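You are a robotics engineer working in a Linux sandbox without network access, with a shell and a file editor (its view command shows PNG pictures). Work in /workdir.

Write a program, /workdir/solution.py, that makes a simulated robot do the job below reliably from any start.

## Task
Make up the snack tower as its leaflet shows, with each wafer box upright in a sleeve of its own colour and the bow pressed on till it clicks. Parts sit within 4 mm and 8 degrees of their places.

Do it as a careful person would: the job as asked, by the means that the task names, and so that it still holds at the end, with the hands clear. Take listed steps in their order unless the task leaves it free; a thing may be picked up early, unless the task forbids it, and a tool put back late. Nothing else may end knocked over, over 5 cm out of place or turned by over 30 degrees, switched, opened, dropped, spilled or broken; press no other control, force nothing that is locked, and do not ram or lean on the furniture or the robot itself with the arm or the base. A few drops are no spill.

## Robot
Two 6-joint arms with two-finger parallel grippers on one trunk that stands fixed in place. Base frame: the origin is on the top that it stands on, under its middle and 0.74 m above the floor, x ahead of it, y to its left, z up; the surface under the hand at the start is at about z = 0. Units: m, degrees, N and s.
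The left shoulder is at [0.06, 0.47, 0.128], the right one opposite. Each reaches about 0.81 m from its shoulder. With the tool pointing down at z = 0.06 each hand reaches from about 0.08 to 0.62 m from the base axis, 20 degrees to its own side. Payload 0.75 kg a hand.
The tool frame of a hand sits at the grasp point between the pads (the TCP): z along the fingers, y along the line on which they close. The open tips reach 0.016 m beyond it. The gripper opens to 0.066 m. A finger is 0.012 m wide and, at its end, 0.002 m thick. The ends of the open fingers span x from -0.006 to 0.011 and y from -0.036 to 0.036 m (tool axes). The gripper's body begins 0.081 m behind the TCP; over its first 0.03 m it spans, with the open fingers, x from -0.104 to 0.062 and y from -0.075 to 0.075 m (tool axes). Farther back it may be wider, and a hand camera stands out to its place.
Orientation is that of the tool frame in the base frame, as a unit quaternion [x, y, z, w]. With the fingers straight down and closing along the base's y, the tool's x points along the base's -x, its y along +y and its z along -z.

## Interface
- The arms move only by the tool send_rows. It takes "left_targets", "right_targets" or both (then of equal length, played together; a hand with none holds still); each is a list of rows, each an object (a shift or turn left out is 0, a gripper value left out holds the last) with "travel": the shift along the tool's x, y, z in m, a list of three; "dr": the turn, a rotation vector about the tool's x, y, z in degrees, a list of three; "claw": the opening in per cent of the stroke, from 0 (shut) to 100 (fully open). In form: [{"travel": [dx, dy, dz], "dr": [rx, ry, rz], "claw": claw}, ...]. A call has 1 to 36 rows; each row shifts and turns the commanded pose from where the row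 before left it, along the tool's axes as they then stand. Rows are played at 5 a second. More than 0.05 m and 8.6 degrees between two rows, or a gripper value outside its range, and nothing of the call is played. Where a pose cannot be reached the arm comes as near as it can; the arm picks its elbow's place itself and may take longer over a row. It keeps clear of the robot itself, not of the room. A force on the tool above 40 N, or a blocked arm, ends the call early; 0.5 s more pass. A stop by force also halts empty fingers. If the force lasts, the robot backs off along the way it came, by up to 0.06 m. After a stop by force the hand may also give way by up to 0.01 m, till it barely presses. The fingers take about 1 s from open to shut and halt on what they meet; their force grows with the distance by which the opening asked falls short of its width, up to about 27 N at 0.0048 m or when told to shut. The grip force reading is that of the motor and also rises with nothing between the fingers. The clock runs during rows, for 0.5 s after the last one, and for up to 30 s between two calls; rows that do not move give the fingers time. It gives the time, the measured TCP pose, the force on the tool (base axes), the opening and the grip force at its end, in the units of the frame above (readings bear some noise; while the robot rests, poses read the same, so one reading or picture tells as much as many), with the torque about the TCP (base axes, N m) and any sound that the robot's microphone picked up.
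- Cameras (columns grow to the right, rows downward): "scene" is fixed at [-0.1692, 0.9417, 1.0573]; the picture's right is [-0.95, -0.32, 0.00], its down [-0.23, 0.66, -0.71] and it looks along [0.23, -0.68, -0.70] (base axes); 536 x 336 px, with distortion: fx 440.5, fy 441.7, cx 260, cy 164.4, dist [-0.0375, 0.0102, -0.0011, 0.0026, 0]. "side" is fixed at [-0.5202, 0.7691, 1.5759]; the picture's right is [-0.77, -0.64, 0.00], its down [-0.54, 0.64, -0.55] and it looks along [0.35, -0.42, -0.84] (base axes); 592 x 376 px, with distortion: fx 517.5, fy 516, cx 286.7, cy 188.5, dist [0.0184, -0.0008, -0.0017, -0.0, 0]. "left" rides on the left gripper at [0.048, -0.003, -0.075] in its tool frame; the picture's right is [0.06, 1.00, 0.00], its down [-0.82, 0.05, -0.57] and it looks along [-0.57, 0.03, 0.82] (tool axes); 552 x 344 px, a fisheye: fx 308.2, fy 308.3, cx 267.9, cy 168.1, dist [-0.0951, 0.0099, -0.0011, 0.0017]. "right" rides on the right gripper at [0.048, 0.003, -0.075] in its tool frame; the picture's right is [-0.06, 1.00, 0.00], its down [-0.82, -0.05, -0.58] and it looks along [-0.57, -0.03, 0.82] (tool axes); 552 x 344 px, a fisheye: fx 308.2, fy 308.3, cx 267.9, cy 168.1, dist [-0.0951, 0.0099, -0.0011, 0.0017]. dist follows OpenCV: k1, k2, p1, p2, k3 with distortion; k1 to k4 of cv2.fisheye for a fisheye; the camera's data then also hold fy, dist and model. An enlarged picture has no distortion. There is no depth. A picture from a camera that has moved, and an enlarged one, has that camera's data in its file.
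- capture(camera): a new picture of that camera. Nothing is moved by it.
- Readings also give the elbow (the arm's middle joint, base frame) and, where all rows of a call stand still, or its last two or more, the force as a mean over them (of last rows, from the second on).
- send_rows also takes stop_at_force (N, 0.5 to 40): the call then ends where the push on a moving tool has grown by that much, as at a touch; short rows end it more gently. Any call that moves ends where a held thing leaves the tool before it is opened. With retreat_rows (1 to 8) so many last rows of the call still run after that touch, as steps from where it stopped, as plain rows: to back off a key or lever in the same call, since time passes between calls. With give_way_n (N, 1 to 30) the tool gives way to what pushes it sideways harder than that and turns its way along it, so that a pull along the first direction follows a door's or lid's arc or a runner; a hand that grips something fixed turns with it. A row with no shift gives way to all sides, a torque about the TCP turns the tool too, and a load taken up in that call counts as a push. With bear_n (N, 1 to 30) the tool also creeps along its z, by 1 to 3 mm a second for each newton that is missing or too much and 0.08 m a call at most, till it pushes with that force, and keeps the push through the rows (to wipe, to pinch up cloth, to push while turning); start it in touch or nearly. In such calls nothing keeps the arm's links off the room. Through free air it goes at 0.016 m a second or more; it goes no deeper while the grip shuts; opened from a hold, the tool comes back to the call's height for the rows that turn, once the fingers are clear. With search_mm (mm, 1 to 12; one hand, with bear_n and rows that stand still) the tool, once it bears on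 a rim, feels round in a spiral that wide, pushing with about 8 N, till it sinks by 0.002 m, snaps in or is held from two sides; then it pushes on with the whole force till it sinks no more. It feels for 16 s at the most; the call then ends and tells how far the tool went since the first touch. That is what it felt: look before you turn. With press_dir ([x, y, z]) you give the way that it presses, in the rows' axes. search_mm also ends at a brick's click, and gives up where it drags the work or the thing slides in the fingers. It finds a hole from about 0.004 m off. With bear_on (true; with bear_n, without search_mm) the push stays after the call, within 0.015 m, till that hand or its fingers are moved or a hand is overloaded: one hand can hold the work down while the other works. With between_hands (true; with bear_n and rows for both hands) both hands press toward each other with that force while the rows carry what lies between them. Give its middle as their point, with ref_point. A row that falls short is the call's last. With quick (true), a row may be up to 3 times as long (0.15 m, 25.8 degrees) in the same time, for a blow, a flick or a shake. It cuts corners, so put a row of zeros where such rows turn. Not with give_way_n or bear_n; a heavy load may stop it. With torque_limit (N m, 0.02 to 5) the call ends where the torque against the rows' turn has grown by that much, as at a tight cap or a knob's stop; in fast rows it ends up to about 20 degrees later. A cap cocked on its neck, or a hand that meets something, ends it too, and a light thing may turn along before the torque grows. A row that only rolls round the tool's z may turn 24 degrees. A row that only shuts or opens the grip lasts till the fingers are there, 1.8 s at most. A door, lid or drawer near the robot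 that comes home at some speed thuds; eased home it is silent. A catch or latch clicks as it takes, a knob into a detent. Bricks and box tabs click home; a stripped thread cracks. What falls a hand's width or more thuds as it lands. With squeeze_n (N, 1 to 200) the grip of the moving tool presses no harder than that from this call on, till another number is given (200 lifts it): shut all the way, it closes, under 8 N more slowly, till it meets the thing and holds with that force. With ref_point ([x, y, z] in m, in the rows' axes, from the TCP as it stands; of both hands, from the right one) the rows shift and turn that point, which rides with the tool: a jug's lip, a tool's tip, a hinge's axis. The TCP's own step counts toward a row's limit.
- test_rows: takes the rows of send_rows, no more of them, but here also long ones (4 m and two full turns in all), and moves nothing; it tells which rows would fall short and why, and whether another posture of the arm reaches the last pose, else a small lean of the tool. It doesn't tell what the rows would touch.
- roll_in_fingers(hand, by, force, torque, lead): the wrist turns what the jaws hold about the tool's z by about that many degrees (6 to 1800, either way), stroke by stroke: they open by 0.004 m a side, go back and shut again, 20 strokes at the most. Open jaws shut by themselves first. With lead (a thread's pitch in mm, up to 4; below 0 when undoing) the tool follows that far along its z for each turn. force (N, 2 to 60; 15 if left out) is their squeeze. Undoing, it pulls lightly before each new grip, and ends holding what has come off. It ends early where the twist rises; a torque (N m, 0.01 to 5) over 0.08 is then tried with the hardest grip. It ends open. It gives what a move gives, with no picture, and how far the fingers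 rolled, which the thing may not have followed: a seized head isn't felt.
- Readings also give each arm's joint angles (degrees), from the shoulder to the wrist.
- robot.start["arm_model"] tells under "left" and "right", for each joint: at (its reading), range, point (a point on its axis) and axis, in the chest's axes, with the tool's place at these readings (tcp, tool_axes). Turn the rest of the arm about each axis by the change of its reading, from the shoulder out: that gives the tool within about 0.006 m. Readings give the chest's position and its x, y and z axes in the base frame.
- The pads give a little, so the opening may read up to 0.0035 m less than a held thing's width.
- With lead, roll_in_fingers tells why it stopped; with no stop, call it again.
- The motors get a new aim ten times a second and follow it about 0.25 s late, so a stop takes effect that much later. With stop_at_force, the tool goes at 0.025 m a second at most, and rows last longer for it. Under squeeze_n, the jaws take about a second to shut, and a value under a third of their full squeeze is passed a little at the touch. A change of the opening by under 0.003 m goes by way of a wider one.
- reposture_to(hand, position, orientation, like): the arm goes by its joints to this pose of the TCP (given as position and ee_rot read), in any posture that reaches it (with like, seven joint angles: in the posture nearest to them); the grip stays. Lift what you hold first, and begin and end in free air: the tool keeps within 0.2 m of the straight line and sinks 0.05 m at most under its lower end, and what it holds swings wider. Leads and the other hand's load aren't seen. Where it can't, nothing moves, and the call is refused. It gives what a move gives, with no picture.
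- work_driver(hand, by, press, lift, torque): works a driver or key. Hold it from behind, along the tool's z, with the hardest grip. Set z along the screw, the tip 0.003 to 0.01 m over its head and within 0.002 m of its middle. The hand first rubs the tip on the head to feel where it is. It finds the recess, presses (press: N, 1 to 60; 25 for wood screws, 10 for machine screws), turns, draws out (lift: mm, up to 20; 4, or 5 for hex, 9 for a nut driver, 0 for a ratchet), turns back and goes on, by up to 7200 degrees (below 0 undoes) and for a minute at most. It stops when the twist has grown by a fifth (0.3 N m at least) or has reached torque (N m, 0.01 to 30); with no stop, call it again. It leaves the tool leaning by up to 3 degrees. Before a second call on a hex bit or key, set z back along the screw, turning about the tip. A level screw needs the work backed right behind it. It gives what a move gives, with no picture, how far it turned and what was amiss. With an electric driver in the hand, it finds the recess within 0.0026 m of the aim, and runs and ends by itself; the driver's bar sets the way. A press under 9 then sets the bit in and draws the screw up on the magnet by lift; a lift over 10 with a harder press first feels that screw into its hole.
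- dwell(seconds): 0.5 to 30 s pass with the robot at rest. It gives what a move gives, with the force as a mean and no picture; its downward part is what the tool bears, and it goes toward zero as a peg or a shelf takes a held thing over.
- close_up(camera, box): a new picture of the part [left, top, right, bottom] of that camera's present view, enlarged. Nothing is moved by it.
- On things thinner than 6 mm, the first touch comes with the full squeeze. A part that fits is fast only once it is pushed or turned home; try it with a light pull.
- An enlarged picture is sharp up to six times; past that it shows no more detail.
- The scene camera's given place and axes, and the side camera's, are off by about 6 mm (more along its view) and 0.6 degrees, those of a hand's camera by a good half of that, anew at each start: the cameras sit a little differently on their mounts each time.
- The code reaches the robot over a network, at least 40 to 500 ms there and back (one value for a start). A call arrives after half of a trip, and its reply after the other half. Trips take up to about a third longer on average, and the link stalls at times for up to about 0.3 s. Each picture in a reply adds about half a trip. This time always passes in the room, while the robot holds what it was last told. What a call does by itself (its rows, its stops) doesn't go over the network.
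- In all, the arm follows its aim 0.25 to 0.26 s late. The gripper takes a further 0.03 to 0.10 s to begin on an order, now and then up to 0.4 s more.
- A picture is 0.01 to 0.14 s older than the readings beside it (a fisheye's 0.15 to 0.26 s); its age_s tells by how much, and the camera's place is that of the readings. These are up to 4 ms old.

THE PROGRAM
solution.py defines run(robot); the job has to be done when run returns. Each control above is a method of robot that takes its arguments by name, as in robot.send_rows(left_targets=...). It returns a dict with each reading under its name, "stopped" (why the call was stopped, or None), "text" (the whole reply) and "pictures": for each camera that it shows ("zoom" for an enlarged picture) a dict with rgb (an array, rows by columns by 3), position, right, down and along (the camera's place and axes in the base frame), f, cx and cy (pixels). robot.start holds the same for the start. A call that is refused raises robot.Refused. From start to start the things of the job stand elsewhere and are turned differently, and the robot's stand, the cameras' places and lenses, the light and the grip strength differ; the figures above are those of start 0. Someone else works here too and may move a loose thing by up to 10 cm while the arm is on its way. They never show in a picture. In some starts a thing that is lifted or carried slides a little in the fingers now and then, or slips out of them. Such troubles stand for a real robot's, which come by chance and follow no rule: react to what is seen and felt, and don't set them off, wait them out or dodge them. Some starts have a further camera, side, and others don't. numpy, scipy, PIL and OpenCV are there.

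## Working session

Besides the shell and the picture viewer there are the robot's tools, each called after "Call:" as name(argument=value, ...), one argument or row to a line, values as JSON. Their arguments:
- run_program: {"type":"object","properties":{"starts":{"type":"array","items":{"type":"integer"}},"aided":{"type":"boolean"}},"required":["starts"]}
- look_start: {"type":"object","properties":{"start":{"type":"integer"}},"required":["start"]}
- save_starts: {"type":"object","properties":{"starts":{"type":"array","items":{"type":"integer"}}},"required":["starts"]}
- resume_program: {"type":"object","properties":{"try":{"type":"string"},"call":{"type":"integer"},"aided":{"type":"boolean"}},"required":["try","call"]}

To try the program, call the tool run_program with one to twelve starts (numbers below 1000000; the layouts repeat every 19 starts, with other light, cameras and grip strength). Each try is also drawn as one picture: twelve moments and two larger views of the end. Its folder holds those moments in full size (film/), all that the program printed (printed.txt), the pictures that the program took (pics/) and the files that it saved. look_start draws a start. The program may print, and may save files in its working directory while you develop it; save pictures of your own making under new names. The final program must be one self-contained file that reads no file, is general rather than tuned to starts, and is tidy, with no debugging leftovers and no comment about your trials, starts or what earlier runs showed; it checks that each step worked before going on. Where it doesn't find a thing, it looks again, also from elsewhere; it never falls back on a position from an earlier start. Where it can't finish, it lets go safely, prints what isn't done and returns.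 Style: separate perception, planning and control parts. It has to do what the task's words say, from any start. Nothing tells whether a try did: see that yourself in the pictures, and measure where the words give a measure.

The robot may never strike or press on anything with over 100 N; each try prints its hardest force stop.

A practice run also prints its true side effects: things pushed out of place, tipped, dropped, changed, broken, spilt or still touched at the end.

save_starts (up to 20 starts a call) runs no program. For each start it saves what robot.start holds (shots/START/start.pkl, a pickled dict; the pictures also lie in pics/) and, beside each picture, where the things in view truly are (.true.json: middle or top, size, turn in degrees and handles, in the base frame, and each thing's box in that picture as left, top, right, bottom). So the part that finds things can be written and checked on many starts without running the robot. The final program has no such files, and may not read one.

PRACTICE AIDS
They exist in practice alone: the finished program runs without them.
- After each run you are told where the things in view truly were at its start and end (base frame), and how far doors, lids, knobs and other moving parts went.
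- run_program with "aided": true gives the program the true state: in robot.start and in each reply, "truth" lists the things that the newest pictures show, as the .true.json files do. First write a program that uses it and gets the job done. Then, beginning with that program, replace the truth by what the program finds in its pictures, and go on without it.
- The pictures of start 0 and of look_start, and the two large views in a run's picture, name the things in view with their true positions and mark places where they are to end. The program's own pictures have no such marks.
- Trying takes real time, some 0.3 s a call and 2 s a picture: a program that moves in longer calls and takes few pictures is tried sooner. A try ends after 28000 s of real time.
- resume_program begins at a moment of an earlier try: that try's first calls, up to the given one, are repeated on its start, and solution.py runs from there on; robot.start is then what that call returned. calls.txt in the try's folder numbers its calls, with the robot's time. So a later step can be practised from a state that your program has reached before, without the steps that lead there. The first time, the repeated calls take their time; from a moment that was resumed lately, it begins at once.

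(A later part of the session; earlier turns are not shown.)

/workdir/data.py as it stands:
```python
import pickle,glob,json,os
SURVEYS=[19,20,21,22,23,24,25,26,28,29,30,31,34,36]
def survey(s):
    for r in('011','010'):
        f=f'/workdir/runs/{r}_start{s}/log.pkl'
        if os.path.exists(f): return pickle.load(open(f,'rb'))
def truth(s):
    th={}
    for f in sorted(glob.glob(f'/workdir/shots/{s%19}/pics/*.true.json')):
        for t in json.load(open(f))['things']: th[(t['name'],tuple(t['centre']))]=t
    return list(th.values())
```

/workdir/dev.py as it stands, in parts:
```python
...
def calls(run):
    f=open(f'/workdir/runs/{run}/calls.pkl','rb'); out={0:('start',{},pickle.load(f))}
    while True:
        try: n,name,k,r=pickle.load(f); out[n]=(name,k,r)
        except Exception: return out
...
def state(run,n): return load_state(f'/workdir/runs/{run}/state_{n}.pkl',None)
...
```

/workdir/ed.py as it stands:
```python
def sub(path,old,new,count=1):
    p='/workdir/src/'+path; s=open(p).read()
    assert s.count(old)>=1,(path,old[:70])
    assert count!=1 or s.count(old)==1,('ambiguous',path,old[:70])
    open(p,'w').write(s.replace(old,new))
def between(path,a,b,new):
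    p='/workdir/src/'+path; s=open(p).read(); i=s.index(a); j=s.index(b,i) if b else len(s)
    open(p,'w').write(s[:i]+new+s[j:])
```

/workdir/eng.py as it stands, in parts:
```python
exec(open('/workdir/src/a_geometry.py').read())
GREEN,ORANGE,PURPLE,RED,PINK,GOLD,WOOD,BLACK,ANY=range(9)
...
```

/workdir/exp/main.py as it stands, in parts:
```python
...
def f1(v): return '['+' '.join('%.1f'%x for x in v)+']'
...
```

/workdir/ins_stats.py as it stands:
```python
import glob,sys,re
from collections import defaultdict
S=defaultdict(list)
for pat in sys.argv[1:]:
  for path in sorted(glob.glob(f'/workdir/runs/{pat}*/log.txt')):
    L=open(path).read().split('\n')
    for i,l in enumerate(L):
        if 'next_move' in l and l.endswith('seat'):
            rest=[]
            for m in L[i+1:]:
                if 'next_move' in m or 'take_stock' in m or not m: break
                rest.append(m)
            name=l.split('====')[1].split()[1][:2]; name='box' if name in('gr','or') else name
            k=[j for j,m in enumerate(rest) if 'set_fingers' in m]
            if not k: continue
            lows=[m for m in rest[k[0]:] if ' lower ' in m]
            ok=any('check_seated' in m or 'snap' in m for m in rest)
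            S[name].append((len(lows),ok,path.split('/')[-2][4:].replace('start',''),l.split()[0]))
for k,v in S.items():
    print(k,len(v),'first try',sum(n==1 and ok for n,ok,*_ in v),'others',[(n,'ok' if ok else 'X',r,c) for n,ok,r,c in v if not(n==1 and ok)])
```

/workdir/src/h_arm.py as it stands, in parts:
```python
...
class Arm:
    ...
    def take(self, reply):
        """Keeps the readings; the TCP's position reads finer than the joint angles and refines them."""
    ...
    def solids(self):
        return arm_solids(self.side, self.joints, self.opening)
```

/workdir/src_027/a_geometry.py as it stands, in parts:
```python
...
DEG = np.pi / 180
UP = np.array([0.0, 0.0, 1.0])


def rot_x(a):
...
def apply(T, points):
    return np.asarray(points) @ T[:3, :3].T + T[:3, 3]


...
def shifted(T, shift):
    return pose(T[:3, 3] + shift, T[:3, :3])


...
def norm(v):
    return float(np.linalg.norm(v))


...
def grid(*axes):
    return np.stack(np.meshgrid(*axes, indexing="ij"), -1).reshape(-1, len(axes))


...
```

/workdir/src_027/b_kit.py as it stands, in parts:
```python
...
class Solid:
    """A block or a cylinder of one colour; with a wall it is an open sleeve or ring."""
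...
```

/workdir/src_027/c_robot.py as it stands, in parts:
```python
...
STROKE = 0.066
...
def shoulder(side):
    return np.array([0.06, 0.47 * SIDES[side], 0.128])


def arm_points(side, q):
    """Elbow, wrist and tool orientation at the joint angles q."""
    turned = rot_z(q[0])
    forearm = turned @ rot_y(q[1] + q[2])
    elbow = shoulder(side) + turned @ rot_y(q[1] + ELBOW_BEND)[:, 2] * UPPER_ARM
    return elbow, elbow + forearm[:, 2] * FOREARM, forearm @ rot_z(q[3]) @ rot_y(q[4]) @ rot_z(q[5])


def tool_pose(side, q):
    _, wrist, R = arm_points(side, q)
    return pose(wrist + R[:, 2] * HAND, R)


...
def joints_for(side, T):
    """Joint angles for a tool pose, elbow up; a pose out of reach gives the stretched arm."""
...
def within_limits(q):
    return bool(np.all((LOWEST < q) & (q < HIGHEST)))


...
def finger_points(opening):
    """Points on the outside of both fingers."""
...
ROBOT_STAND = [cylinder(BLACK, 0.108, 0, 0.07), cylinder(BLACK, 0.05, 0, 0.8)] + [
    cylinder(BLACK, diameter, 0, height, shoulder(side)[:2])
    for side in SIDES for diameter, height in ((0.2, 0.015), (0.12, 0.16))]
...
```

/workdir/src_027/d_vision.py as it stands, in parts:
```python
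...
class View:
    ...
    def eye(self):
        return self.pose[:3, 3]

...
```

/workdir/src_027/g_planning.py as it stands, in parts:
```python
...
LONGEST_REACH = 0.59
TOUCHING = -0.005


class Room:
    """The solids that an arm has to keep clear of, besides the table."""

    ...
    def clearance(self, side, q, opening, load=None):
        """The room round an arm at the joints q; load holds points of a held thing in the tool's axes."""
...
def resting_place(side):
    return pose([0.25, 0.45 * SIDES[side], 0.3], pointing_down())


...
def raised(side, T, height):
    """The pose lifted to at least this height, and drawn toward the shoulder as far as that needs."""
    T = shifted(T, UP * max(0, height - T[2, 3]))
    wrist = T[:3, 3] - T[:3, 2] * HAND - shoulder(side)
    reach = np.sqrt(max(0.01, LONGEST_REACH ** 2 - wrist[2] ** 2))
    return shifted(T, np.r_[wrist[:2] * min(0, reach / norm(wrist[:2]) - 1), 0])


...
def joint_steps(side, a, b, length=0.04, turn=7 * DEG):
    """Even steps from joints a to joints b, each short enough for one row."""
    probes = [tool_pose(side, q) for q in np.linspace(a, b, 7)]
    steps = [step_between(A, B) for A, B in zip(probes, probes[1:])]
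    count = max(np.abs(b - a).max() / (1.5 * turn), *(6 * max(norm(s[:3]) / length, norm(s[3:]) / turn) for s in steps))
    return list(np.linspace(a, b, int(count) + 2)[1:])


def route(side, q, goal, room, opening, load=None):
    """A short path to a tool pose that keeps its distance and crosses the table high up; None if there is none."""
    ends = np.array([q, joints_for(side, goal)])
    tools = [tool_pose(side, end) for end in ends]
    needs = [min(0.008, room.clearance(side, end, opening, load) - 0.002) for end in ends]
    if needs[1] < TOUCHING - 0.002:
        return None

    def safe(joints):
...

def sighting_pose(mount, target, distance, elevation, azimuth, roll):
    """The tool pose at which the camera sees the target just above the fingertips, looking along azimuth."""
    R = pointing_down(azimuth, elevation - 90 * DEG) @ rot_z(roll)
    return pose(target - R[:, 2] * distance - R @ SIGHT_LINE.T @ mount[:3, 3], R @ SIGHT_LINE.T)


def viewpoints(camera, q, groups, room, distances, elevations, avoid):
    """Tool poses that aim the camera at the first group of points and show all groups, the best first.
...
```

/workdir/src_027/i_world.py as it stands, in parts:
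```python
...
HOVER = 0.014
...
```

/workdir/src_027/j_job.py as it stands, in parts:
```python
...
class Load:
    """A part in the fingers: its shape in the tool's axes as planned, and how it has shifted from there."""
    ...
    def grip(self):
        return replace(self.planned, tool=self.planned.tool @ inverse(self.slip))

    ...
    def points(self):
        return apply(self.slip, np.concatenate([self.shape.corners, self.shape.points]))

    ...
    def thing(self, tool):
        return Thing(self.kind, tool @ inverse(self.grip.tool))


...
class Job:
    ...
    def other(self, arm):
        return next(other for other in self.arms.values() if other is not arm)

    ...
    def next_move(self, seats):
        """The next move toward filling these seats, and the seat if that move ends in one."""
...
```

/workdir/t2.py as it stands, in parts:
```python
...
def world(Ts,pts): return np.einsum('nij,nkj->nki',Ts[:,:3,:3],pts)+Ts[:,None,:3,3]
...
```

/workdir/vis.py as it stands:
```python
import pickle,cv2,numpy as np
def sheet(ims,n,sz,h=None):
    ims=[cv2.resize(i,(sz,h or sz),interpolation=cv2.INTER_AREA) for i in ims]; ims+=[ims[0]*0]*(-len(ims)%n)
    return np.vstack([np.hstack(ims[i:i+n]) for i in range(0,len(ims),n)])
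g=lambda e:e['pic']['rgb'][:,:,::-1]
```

View /workdir/v/m.png

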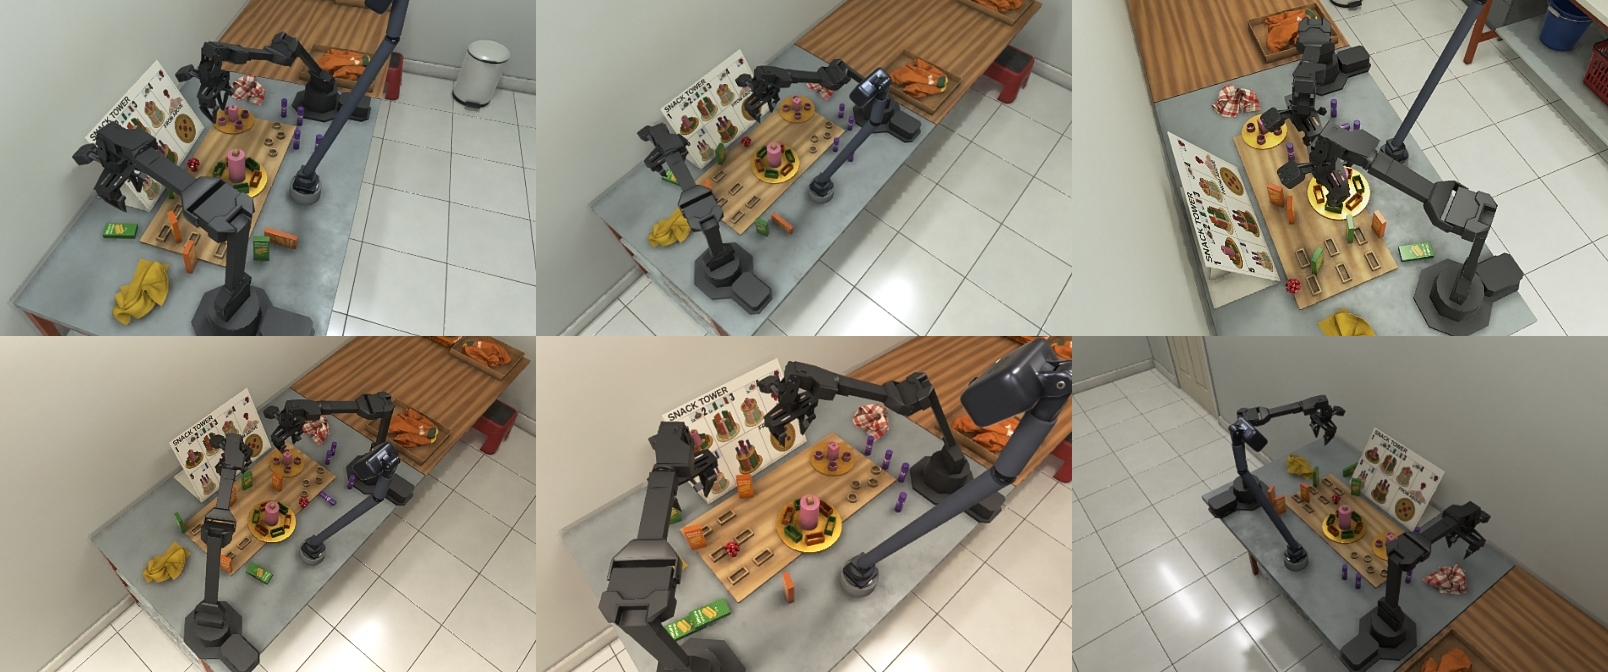

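```bash
cd /workdir; export OMP_NUM_THREADS=1 OPENBLAS_NUM_THREADS=1; cat src/f_finding.py
```

```text
# ======================================================================
# Perception: finding the things on the table
# ======================================================================

TABLE = np.arange(-0.14, 0.68, 0.008), np.arange(-0.56, 0.56, 0.008), (0.012, 0.04)


@dataclass(eq=False)
class Thing:
    shape: Shape
    pose: np.ndarray
    inspected: bool = False

    @property
    def solids(self):
        return self.shape.at(self.pose)

    @property
    def lying(self):
        return self.pose[2, 2] < 0.8

    @property
    def middle(self):
        return apply(self.pose, [0, 0, (self.shape.bottom + self.shape.top) / 2])


def solids_of(things):
    return [solid for thing in things for solid in thing.solids]


def distance_from(solids, points):
    return np.min([solid.distance(points) for solid in solids] or [np.ones(len(points))], axis=0)


def match(shape, T, views):
    """How well the shape's colours show at a pose, from -1 to 1; 0 where nothing of it is seen."""
    gain, area = coverage(shape, T[None], views)
    return gain[0] / (area[0] + 1e-4)


def open_match(thing, views, others):
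    """Like match, but only for those faces that no other thing hides; one seen at a slant may mirror and counts less."""
    points, normals = apply(thing.pose, thing.shape.points), thing.shape.normals @ thing.pose[:3, :3].T
    solids, gain, area = thing.solids + solids_of(other for other in others if other is not thing), 0.0, 1e-4
    for view in views:
        rays = unit(points - view.eye)
        shows = cast(solids, view.eye, rays)[0] > np.linalg.norm(points - view.eye, axis=1) - 0.002
        evidence = view.evidence[(*view.index(view.project(points)), thing.shape.colours)]
        weighted = shows * np.maximum(-(rays * normals).sum(1), 0) * -(rays * unit(normals)).sum(1) * evidence
        gain, area = gain + weighted.sum(), area + np.abs(weighted).sum()
    return gain / area


def votes(colour, points, views):
    """For each point, how far the views agree that it has this colour."""
    total, count = np.zeros(len(points)), 0.7
    for view in views:
        evidence = np.float32(view.evidence[(*view.index(view.project(points)), colour)])
        total, count = total + evidence, count + np.abs(evidence)
    return total / count


def seeds(colour, views, space=TABLE):
    """Places in a grid where something of this colour may be, the likeliest first."""
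    points = grid(*space)
    score = votes(colour, points, views).reshape([len(axis) for axis in space])
    score = ndimage.gaussian_filter(np.maximum(score + 0.1, 0), (1.3, 1.3, 0))
    peaks = (score == ndimage.maximum_filter(score, (4, 4, 3))) & (score > 0.04)
    return points[peaks.ravel()][np.argsort(-score[peaks])][:30]


def resting_poses(shape, seed, views):
    """For each way in which the shape can rest, its best pose near a seed."""
    shifts = np.arange(-2, 3) * 0.009
    for R in shape.rests:
        period = shape.period if R[2, 2] > 0.99 else 2 * np.pi if shape is BOW else np.pi
        steps = grid(shifts, shifts, [0], [0], [0], np.arange(0, period + 1e-6, 16 * DEG))
        centred = seed[:2] - R[:2, 2] * (shape.bottom + shape.top) / 2
        T = best_of(shape, nudged_many(shape.resting(R, centred, BOARD_TOP / 2), steps), views)
        yield climb(shape, T, views, doubt(0.005, 8, 0.003, 0 if R[2, 2] > 0.99 else 5))[0]


def tumbled_poses(shape, seed, views):
    """The best poses near a seed for a part that may lie in any way but upside down."""
    random, count = np.random.default_rng(0), 4000
    steps = np.c_[random.normal(size=(count, 3)) * 0.01, Rotation.from_quat(random.normal(size=(count, 4))).as_rotvec()]
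    poses = nudged_many(pose(seed), steps) @ pose(-UP * (shape.bottom + shape.top) / 2)
    for T in ranked(shape, poses[poses[:, 2, 2] > -0.2], views)[:5]:
        yield climb(shape, T, views, doubt(0.006, 12), 8)[0]


def refit(thing, views, others, height=0.002):
    """Fits a thing that is roughly known; one that stands upright is kept so, and near its height."""
    near = [other for other in others if norm(other.middle - thing.middle) < 0.2 and other.shape not in (BOARD, LEAFLET)]
    upright = thing.pose[2, 2] > 0.998
    spread = doubt(0.005, 8, height, 0.4) if upright else doubt(0.005, 8, 0.002, 5)
    return fit_edges(shape_edges(thing.shape, solids_of(near)), thing.pose, views, spread, (6, 4, 2),
                     levelled(thing.pose) if upright else None)


def nearest_views(views, point):
    return sorted((view for view in views if view.shows(point)), key=lambda view: norm(view.eye - point))[:8]


def confirm(thing, views, others, height=0.002):
    """The thing as the views show it near its known pose, or None if they do not."""
    others = [other for other in others if other is not thing]
    turn_shows = thing.shape.period > 0 or thing.lying
    starts = [thing.pose] + [climb(thing.shape, thing.pose, views, doubt(shift, turn * turn_shows, 0, 0), 7, 80)[0]
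                             for shift, turn in ((0.003, 4), (0.008, 12))]
    fit = max((refit(replace(thing, pose=T), views, others, height) for T in starts), key=lambda fit: fit.quality)
    seen = replace(thing, pose=fit.pose)
    return seen if fit.quality > 0.3 and fit.quality + 0.4 * open_match(seen, views, others) > 0.5 else None


def find_parts(shape, count, views, known, space=TABLE, rough_poses=resting_poses):
    """Up to `count` more things of this shape; what they cover is taken out of the views' evidence."""
    found, tried = [], np.empty((0, 3))
    for _ in range(count + 6):
        fresh = [seed for seed in (seeds(shape.colour, views, space) if len(found) < count else [])
                 if distance_from(solids_of(known + found), seed) > 0.002
                 and np.all(np.linalg.norm(tried - seed, axis=1) > 0.02)]
        if not fresh:
            break
        showing = nearest_views(views, fresh[0])
        fits = [refit(Thing(shape, T), showing, known + found) for T in rough_poses(shape, fresh[0], showing)]
        fit = max(fits, key=lambda fit: fit.quality * coverage(shape, fit.pose[None], showing)[0][0])
        if len(showing) > 1 and fit.quality > 0.33 and match(shape, fit.pose, showing) > 0.3:
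            found.append(Thing(shape, fit.pose))
            for view in views:
                view.explain(found[-1].solids)
        else:
            tried = np.vstack([tried, fresh[0]])
    return found


def print_balance(thing, views):
    """From 1, where the white print lies toward the upper end of the thing's pose, to -1 for the other end."""
    if thing.shape is TUBE:
        angle, z = grid(np.arange(36) * 10 * DEG, np.linspace(0.002, 0.011, 7)).T
        normals = np.c_[np.cos(angle), np.sin(angle), 0 * z]
        points = 0.011 * normals + np.outer(z, UP)
    else:
        points = grid([-0.008, 0.008], np.linspace(-0.017, 0.017, 18), np.linspace(0.02, 0.038, 12))
        normals = points * [1 / 0.008, 0, 0]
    totals = np.zeros(2)
    for view in views:
        lightness = view.lab[..., 0]
        strokes = cv2.morphologyEx(lightness, cv2.MORPH_TOPHAT, np.ones((9, 9), np.uint8)) / (lightness + 20)
        ends = [apply(thing.pose, points * [1, 1, sign]) for sign in (1, -1)]
        facing = (unit(view.eye - ends[0]) * (normals @ thing.pose[:3, :3].T)).sum(1)
        weight = np.maximum(facing - 0.3, 0) * view.shows(ends[0]) * view.shows(ends[1])
        totals += [weight @ np.maximum(strokes[view.index(view.project(end))] - 0.03, 0) for end in ends]
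    return (totals[0] - totals[1]) / (totals.sum() + 0.3)


def peg_turn(base, views):
    """The base looks the same every 120 degrees but for its square peg; gives the pose in which that fits too."""
    def quality(T):
        edges = shape_edges(PEG, BASE.at(T))
        return sum(fit_edges(edges, T, [view], doubt(0.002, 0.5), (4, 2)).quality for view in views)

    return max((base @ pose(R=rot_z(k * 120 * DEG)) for k in range(3)), key=quality)


def level_ground(views, board, standing):
    """Spots on the board and the table near it: x, y, z and the radius of the level ground around each."""
    xs, ys = np.arange(-0.32, 0.33, 0.01), np.arange(-0.48, 0.49, 0.01)
    local = grid(xs, ys, [0])
    on_board = np.all(np.abs(local[:, :2]) < PLANK.half[:2], axis=1)
    local[on_board, 2] = BOARD_TOP
    points = apply(board.pose, local)
    bare = np.where(on_board, votes(WOOD, points, views), votes(GREY, points, views)) > 0
    bare |= distance_from(solids_of(standing), points + UP * 0.02) < 0.02
    bare &= (distance_from(HOLDERS, local + UP * 0.005) > 0.005) & (points[:, 0] > 0)
    radius = sum(ndimage.distance_transform_edt(np.pad((bare & side).reshape(len(xs), -1), 1))[1:-1, 1:-1]
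                 for side in (on_board, ~on_board)).ravel() * 0.01 - 0.005
    return np.c_[points, radius][radius > 0.02]


def held_edges(shape, around_it):
    """A source of edges for fit_edges, without those that other solids hide or back with the same colour."""
    alike = [replace(solid, half=solid.half + 0.004, wall=0.0) for solid in around_it if solid.colour == shape.colour]
    hiding = [replace(solid, half=solid.half + 0.002 * (solid.colour == RED)) for solid in around_it
              if shape.colour == PURPLE and solid.colour in (RED, PINK)]

    def edges(view, T):
        points, directions, colours = shape_edges(shape, hiding)(view, T)
        backed = np.isfinite([solid.hit(view.eye, unit(points - view.eye)) for solid in alike]).any(0)
        keep = ~(backed & (colours == shape.colour).any(1) & (colours == ANY).any(1))
        return points[keep], directions[keep], colours[keep]
    return edges


def find_held(shape, slip, views, around_it, spread):
    """How a held part has shifted in the fingers; all is given in the tool's axes.

    It is first looked for within the spread of its last slip, and then ever farther along and round the pads.
    """
    edges = held_edges(shape, around_it)
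    best = fit_edges(edges, slip, views, spread, (10, 6, 3, 2))
    for size, enough in ((1, 0.7), (3, 0.45)):
        if best.quality < enough:
            wide = np.maximum(spread, size * np.array([0.004, 0, 0.004, 0, 6 * DEG, 0]))
            start = climb(shape, slip, views, wide, rounds=8 + size, count=100 * size)[0]
            fit = fit_edges(edges, start, views, wide, (10, 6, 3, 2), slip)
            best = fit if fit.quality > best.quality + 0.1 and fit.samples > 0.7 * best.samples else best
    return best


def find_stem(grip, slip, prior, views, around_it):
    """Refines the shift of a held bow on its stem, whose outline is sharper than that of its loops."""
    stem, loops = Shape("stem", [STEM]).moved(inverse(grip)), LOOPS.moved(inverse(grip))

    def edges(view, T):
        return shape_edges(stem, [loops.moved(T), *around_it])(view, T)
    return fit_edges(edges, slip, views, doubt(0.004, 3), (12, 8, 4, 2), prior, ribbon_grain=0)


def find_board(views, base):
    x, y = base.pose[:2, 3]
    poses = level_poses(x + np.arange(-0.16, 0.16, 0.02), y + np.arange(-0.16, 0.16, 0.02), 0, np.radians([-10, 0, 10]))
    T, _ = climb(BOARD, best_of(BOARD, poses, views[::2]), views[::2], doubt(0.012, 4, 0, 0))
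    return fit_edges(shape_edges(Shape("plank", [PLANK])), T, views, doubt(0.02, 4, 1e-4, 0.01), (12, 6, 3))


def find_leaflet(views):
    poses = level_poses(np.arange(0.3, 0.75, 0.015), np.arange(-0.3, 0.3, 0.015), 0, np.radians([-15, 0, 15]))
    T, _ = climb(LEAFLET, best_of(LEAFLET, poses, views), views, doubt(0.008, 5, 0, 0), rounds=10)
    face = Shape("card", [block(ANY, (0.3, 0.42), -0.002, 0, (0.15, 0)).moved(CARD), DRAWINGS[0]])
    return fit_edges(shape_edges(face), T, views, doubt(0.01, 3, 1e-4, 0.01), (6, 3))
```

```bash
cd /workdir; export OMP_NUM_THREADS=1 OPENBLAS_NUM_THREADS=1; cat > mk_routes.py <<'E'
exec(open('/workdir/dev.py').read())
cases=[]; rng=np.random.default_rng(1)
for run in sorted(glob.glob('runs/028_start*')):
    run=run[5:]; ns=sorted(int(f.split('_')[-1][:-4]) for f in glob.glob(f'runs/{run}/state_*.pkl'))
    for n in rng.choice(ns,min(len(ns),5),replace=False):
        job=state(run,n); w=job.world
        if any(t.lying and not t.inspected for t in w.loose):
            for t in w.loose: t.inspected=True
        try: mv,seat=job.next_move(w.open_seats)
        except Exception as e: print(e); continue
        if not seat: continue
        arm=job.arms[mv.side]; other=job.other(arm)
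        w.loose.remove(mv.thing); arm.load=Load(mv,mv.start@mv.grip.tool); arm.opening=mv.grip.width
        arm.read=joints_for(arm.side,shifted(mv.goal@mv.grip.tool,UP*(seat.depth+HOVER)))-arm.eye.offsets
        held=arm.load.thing(arm.tool); pts=apply(held.pose,held.shape.corners)
        groups=[pts[pts[:,2]<pts[:,2].min()+.026],apply(seat.host.pose,seat.host.shape.points[::2])]
        room=job.room(other); q=rest=joints_for(other.side,resting_place(other.side)); eyes=[]
        for k in range(3):
            T=next(viewpoints(other.eye,q,groups,room,(0.17,0.21,0.25,0.29),(18,28,38),eyes),None)
            if T is None: break
            cases.append((run,n,other.side,q,T,room.solids[:-len(ROBOT_STAND)])); q=joints_for(other.side,T); eyes.append(apply(T,other.eye.mount[:3,3]))
            if k: cases.append((run,n,other.side,q,resting_place(other.side),room.solids[:-len(ROBOT_STAND)]))
    print(run,len(cases),flush=True)
pickle.dump([(r,n,s,q,T,[vars(x) for x in S]) for r,n,s,q,T,S in cases],open('routes.pkl','wb'))
E
time python3 mk_routes.py
```

```text
028_start76 15
028_start81 35
028_start82 60
028_start83 75
028_start84 95
028_start85 120
028_start86 130
028_start87 140
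real	3m26.305s
user	3m22.773s
sys	0m0.193s
```

```bash
cd /workdir; export OMP_NUM_THREADS=1 OPENBLAS_NUM_THREADS=1; cp -r src src_028; cat > t_route.py <<'E'
exec(open('/workdir/dev.py').read())
cases=pickle.load(open('routes.pkl','rb'))
job=state('028_start85',223); mv,seat=job.next_move(job.world.open_seats); C=calls('028_start85')
for a in job.arms.values(): a.take(C[260][2])
job.world.loose.remove(mv.thing); job.arms['right'].load=Load(mv,mv.start@mv.grip.tool); L=job.arms['left']
cases=[('85',0,'left',L.joints,resting_place('left'),[vars(x) for x in job.room(L).solids])]*5+cases
ts=[];fails=[];lens=[]
for i,(r,n,s,q,T,S) in enumerate(cases):
    room=Room([Solid(**x) for x in S]); t=time.process_time(); p=route(s,q,T,room,STROKE); ts.append(time.process_time()-t); lens.append(len(p) if p else np.nan)
    if not p: fails.append(i)
print('fails',fails,'time mean %.2f p90 %.2f max %.2f'%(np.mean(ts),np.percentile(ts,90),max(ts)),'len %.1f'%np.nanmean(lens), np.round(ts[:5],1),lens[:5])
E
time python3 t_route.py
```

```text
fails [0, 1, 2, 3, 4, 80, 122, 136] time mean 1.15 p90 3.23 max 10.04 len 21.2 [5.2 5.1 5.1 5.1 5.1] [nan, nan, nan, nan, nan]
real	3m4.857s
user	2m50.340s
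sys	0m0.344s
```

```bash
cd /workdir; export OMP_NUM_THREADS=1 OPENBLAS_NUM_THREADS=1; cat > e1.py <<'E'
from ed import *
between('g_planning.py','def route(','def sighting_pose','''def waypoints(side, ends):
    """Joint angles that a path may go by: above and near its ends, and drawn in toward the shoulder."""
    tools, rest = [tool_pose(side, end) for end in ends], joints_for(side, resting_place(side))
    stops = [joints_for(side, raised(side, T, T[2, 3] + rise)) for T in tools for rise in np.arange(0.03, 0.26, 0.04)]
    for end in ends:
        stops += [end + RANDOM.normal([0, -0.25, 0, 0, 0, 0], 0.2) * size for size in np.linspace(0.3, 1.3, 30)]
        stops += [end + (rest - end) * RANDOM.uniform(0, 1, 6) for _ in range(15)]
        stops += [end + (DRAWN_IN - end) * share * [0, 1, 1, wrist, 1, 0] for share, wrist in grid([0.4, 0.7, 1], [0, 1])]
    return [stop for stop in stops + [rest] if within_limits(stop)]


def route(side, q, goal, room, opening, load=None):
    """A short path to a tool pose that keeps its distance and crosses the table high up; None if there is none."""
    ends = np.array([q, joints_for(side, goal)])
    places = [tool_pose(side, end)[:2, 3] for end in ends]
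    needs = [min(0.008, room.clearance(side, end, opening, load) - 0.002) for end in ends]
    if needs[1] < TOUCHING - 0.002:
        return None

    def safe(joints):
        at = tool_pose(side, joints)[:2, 3]
        need = min(0.02, *(least + 0.2 * norm(at - place) for least, place in zip(needs, places)))
        return room.clearance(side, joints, opening, load) > need

    nodes = np.array([*ends, *filter(safe, waypoints(side, ends))])
    poses = np.array([tool_pose(side, node) for node in nodes])
    lowest = np.array([apply(T, finger_points(opening) if load is None else load)[:, 2].min() for T in poses])
    low = np.clip((0.13 - np.minimum.outer(lowest, lowest)) / 0.04, 0, 1)
    cost = (cdist(poses[:, :3, 3], poses[:, :3, 3]) + 0.1 * cdist(nodes, nodes) + 0.02
            + 5 * low * cdist(poses[:, :2, 3], poses[:, :2, 3]))
    checked = {}
    for _ in range(400):
        after, chain = dijkstra(cost, indices=1, return_predecessors=True)[1], [0]
        while chain[-1] > -1 and chain[-1] != 1:
            chain.append(after[chain[-1]])
        if chain[-1] < 0:
            break
        legs = list(zip(chain, chain[1:]))
        for a, b in legs:
            if (a, b) not in checked:
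                checked[a, b] = all(map(safe, RANDOM.permutation(joint_steps(side, nodes[a], nodes[b], 0.015))))
            if not checked[a, b]:
                cost[a, b] = cost[b, a] = np.inf
                cost[[a, b]] += DETOUR
                break
        else:
            return [step for a, b in legs for step in joint_steps(side, nodes[a], nodes[b])]
    return None


''')
sub('g_planning.py','TOUCHING = -0.005\n','''TOUCHING = -0.005
DRAWN_IN = np.radians([0, -42, 105, 0, 114, 0])
# How much longer the ways by a waypoint count for each one of them that is found blocked.
DETOUR = 0.03
''')
sub('a_geometry.py','UP = np.array([0.0, 0.0, 1.0])\n','UP = np.array([0.0, 0.0, 1.0])\nRANDOM = np.random.default_rng(0)\n')
E
python3 e1.py; python3 - <<'E'
exec(open('/workdir/dev.py').read())
print(tool_pose('left',DRAWN_IN)[:3,3],arm_points('left',DRAWN_IN)[:2])
E
time python3 t_route.py
```

```text
[0.18 0.47 0.33] (array([-0.1 ,  0.47,  0.39]), array([0.17, 0.47, 0.53]))
fails [121] time mean 0.88 p90 1.92 max 5.12 len 22.0 [2.  1.9 1.9 2.2 2. ] [40, 39, 40, 40, 40]
real	2m16.354s
user	2m11.598s
sys	0m0.182s
```

```bash
cd /workdir; export OMP_NUM_THREADS=1 OPENBLAS_NUM_THREADS=1; cat > a4.py <<'E'
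exec(open('/workdir/dev.py').read())
cases=pickle.load(open('routes.pkl','rb'))
for i in (116,75,117,131):
    r,n,s,q,T,S=cases[i]; room=Room([Solid(**x) for x in S])
    print(r,n,s,f1(q/DEG),f1(joints_for(s,T)/DEG),f1(T[:3,3]*1e3),room.clearance(s,q,STROKE),room.clearance(s,joints_for(s,T),STROKE),[len(route(s,q,T,room,STROKE) or []) for _ in range(4)])
E
python3 a4.py; python3 ins_stats.py 028 | tail -20
```

```text
028_start85 223 left [-31.1 28.3 94.3 -48.9 100.5 35.5] [-121.9 12.4 115.3 60.0 88.3 86.6] [46.4 120.2 141.9] 0.03 0.03 [45, 0, 42, 43]
028_start84 141 right [6.0 -29.9 104.0 0.0 105.9 6.0] [91.3 18.1 112.1 -91.8 48.2 -94.6] [197.9 17.2 117.8] 0.03 0.024337035122279138 [46, 41, 42, 40]
028_start85 223 left [-121.9 12.4 115.3 60.0 88.3 86.6] [-6.0 -29.9 104.0 0.0 105.9 -6.0] [250.0 450.0 300.0] 0.03 0.03 [40, 40, 40, 40]
028_start87 170 right [35.0 35.6 74.4 44.2 102.0 -125.9] [119.8 9.8 112.3 -58.3 93.4 -14.6] [58.9 -126.5 171.2] 0.03 0.02969216490522275 [31, 37, 37, 0]
box 50 first try 42 others [(11, 'X', '81', '#270'), (3, 'ok', '82', '#331'), (4, 'ok', '83', '#105'), (7, 'X', '83', '#184'), (9, 'ok', '83', '#387'), (11, 'X', '84', '#177'), (2, 'X', '85', '#223'), (3, 'ok', '87', '#170')]
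up 7 first try 1 others [(2, 'ok', '81', '#507'), (2, 'ok', '82', '#390'), (4, 'ok', '83', '#649'), (6, 'ok', '84', '#508'), (2, 'ok', '86', '#356'), (2, 'ok', '87', '#421')]
bo 7 first try 6 others [(2, 'ok', '86', '#414')]
tu 28 first try 28 others []
```

```bash
cd /workdir; grep -n "PRINT" runs/028_start8[1346]/log.txt | cut -c1-200; awk '/====/{buf=""} {buf=buf"\n"$0} /PRINT/{print buf; exit}' runs/028_start81/log.txt | cut -c1-200
```

```text
runs/028_start81/log.txt:123:#417 t636 c126 PRINT Trying again: the green box does not go into its place. 
runs/028_start83/log.txt:84:#297 t621 c129 PRINT Trying again: the green box has swung too far in the fingers. 
runs/028_start84/log.txt:88:#292 t486 c114 PRINT Trying again: the green box does not go into its place. 
runs/028_start86/log.txt:204:#637 t1258 c219 PRINT Trying again: the right arm stopped: stopped in row 6 (right hand): the held thing left the tool; the commanded pose is now the measured one. 

#270 t457 c102 next_move ==== left gr[34.5 222.9 47.4] w16 lean4 cost0.9 -> [320.1 -9.8 65.5] seat
#274 t465 c103 confirm gr[34.5 222.9 47.4] True q0.83 n62 [-2.2 -0.4 -2.0 0.2 -0.1 -0.2]
#278 t470 c103 lower left -0.2 n3 F[0.8 -1.3 3.2] op32.6 end [-0.1 -0.2]
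#279 t472 c103 set_fingers 0.0 -> 15.4 F9.9
#281 t474 c103 find_held q0.78 n51 [-0.3 0.1 -1.6 -0.2 -0.3 -0.4] from [-0.3 0.0 -1.0 0.0 -0.3 0.0]
#283 t482 c104 sight_host q0.63 n181 [-2.3 -1.2 -0.7 -0.2 -0.1 0.0]
#283 t482 c105 find_held q0.67 n36 [-0.3 0.1 0.6 -0.2 -0.1 -0.3] from [-0.3 0.1 -1.6 -0.2 -0.3 -0.4]
#285 t485 c106 sight_host q0.62 n142 [0.1 0.4 1.2 -0.3 -0.1 -0.0]
#285 t485 c106 find_held q0.69 n21 [-0.5 0.1 0.9 -0.2 -0.5 -0.3] from [-0.3 0.1 0.6 -0.2 -0.1 -0.3]
#300 t501 c106 lower left 11.5 n12 F[3.7 -6.8 1.3] op15.4 rim26 16:1.0 13:0.8 10:0.7 8:0.4 5:0.3 0:0.7 -1:0.4 -4:0.6 -8:0.9 -9:0.4 -12:0.3 -14:0.3 -14:0.7
#302 t503 c107 sight_host q0.58 n141 [-0.2 -0.2 0.2 -0.3 -0.1 0.0]
#302 t503 c107 find_held q0.75 n20 [-0.4 0.1 0.8 -0.2 -0.8 -0.2] from [-0.5 0.1 0.9 -0.2 -0.5 -0.3]
#310 t511 c107 lower left 22.8 n8 F[6.1 -8.7 2.7] op15.4 rim26 15:0.8 15:0.8 9:0.2 5:0.5 3:0.3 -1:0.6 -1:0.3 -3:0.9 -3:1.0
#312 t513 c107 sight_host q0.58 n142 [0.2 0.2 0.0 -0.3 -0.1 -0.1]
#312 t513 c107 find_held q0.71 n20 [-0.3 0.0 0.7 -0.2 -1.1 -0.2] from [-0.4 0.1 0.8 -0.2 -0.8 -0.2]
#316 t517 c107 lower left 35.1 n4 F[6.5 -10.5 2.5] op15.4 rim26 16:1.1 14:1.7 13:0.2 11:0.2 9:0.8
#318 t518 c108 sight_host q0.60 n140 [-0.1 0.2 -0.4 -0.3 -0.1 0.0]
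#318 t518 c108 find_held q0.74 n20 [-0.3 0.0 0.9 -0.2 -1.2 -0.1] from [-0.3 0.0 0.7 -0.2 -1.1 -0.2]
#321 t526 c111 sight_host q0.58 n255 [-0.1 -0.1 -2.8 0.2 -0.3 -0.1]
#323 t532 c114 sight_host q0.69 n192 [0.1 1.0 -1.5 0.5 -0.3 -0.1]
#323 t532 c115 find_held q0.67 n99 [1.1 -0.4 -3.3 0.2 -0.3 -0.9] from [-0.3 0.0 0.9 -0.2 -1.2 -0.1]
#328 t539 c115 lower left 34.2 n4 F[5.7 -10.2 2.8] op15.4 rim26 15:0.7 15:0.3 11:1.4 10:0.6 9:0.5
#330 t540 c115 sight_host q0.59 n141 [-0.1 -2.6 4.7 -0.3 -0.1 0.0]
#330 t540 c115 find_held q0.61 n18 [-0.1 0.2 0.5 0.1 -0.6 -0.8] from [-1.6 0.6 0.8 0.2 -0.3 -0.9]
#343 t553 c115 lower left 9.2 n12 F[4.7 -10.1 1.8] op15.2 rim26 14:0.8 13:0.2 12:0.6 7:0.6 4:0.5 2:0.9 -3:0.5 -4:0.0 -7:0.3 -10:0.1 -14:0.5 -16:0.6 -16:0.5
#345 t555 c116 sight_host q0.61 n141 [-0.1 -0.2 0.1 -0.3 -0.1 -0.0]
#345 t555 c116 find_held q0.69 n19 [-0.2 0.1 0.7 0.1 -0.8 -0.6] from [-0.1 0.2 0.5 0.1 -0.6 -0.8]
#357 t568 c116 lower left 11.0 n11 F[3.2 -4.4 -0.2] op14.9 rim26 13:0.7 10:0.5 9:1.1 5:0.7 1:0.5 -1:0.2 -2:1.1 -7:0.7 -8:0.9 -12:1.0 -13:1.1 -15:1.0
#359 t570 c117 sight_host q0.58 n141 [0.0 0.3 -0.3 -0.3 -0.1 0.0]
#359 t570 c117 find_held q0.70 n17 [-0.2 0.1 0.6 0.1 -0.5 -0.6] from [-0.2 0.1 0.7 0.1 -0.8 -0.6]
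#370 t581 c117 lower left 26.9 n11 F[5.1 -10.5 2.9] op14.9 rim26 15:1.4 12:0.7 10:1.4 5:0.7 1:1.0 1:1.1 2:1.0 2:1.3 2:1.1 2:1.1 1:0.2 1:0.3
#372 t582 c118 sight_host q0.59 n141 [0.1 -0.2 -0.2 -0.3 -0.2 -0.1]
#372 t582 c118 find_held q0.72 n17 [-0.2 0.1 0.5 0.1 -0.4 -0.5] from [-0.2 0.1 0.6 0.1 -0.5 -0.6]
#372 t582 c118 settle [0.3 2.2 1.3]
#379 t590 c118 lower left 24.8 n7 F[3.9 -5.8 0.6] op15.2 rim26 15:2.2 15:1.0 11:1.1 10:1.1 7:0.9 4:0.9 1:0.7 -1:1.0
#381 t591 c118 sight_host q0.63 n136 [-0.2 0.2 0.3 -0.2 -0.1 0.0]
#381 t591 c118 find_held q0.76 n17 [-0.1 0.1 0.4 0.1 -0.4 -0.5] from [-0.2 0.1 0.5 0.1 -0.4 -0.5]
#384 t598 c121 sight_host q0.60 n255 [-0.1 -0.2 -2.8 0.3 -0.1 -0.2]
#386 t604 c124 sight_host q0.72 n198 [0.1 1.3 -1.9 0.5 -0.3 -0.2]
#386 t604 c124 find_held q0.65 n98 [0.5 0.0 -3.1 0.6 -0.4 -0.8] from [-0.1 0.1 0.4 0.1 -0.4 -0.5]
#396 t614 c125 lower left 28.7 n9 F[2.7 -5.1 0.6] op15.0 rim26 13:0.6 12:1.0 6:1.2 6:1.6 7:1.4 7:0.9 6:1.9 4:0.8 3:0.9 3:0.8
#398 t616 c125 sight_host q0.62 n145 [1.2 -0.9 3.3 -0.3 -0.2 0.1]
#398 t616 c125 find_held q0.63 n19 [-0.5 0.6 1.1 0.6 -1.1 -0.9] from [-0.1 0.8 0.5 0.6 -0.4 -0.8]
#416 t634 c126 lower left 7.0 n17 F[5.4 -8.9 3.1] op15.2 rim26 13:0.5 14:0.5 6:1.4 7:1.3 7:1.2 7:1.2 8:2.5 5:1.7 1:0.6 -0:0.1 -3:0.5 -5:0.8 -8:1.0 -10:0.8 -13:1.1 -16:1.0 -18:1.1 -19:1.2
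#417 t636 c126 PRINT Trying again: the green box does not go into its place. 
```

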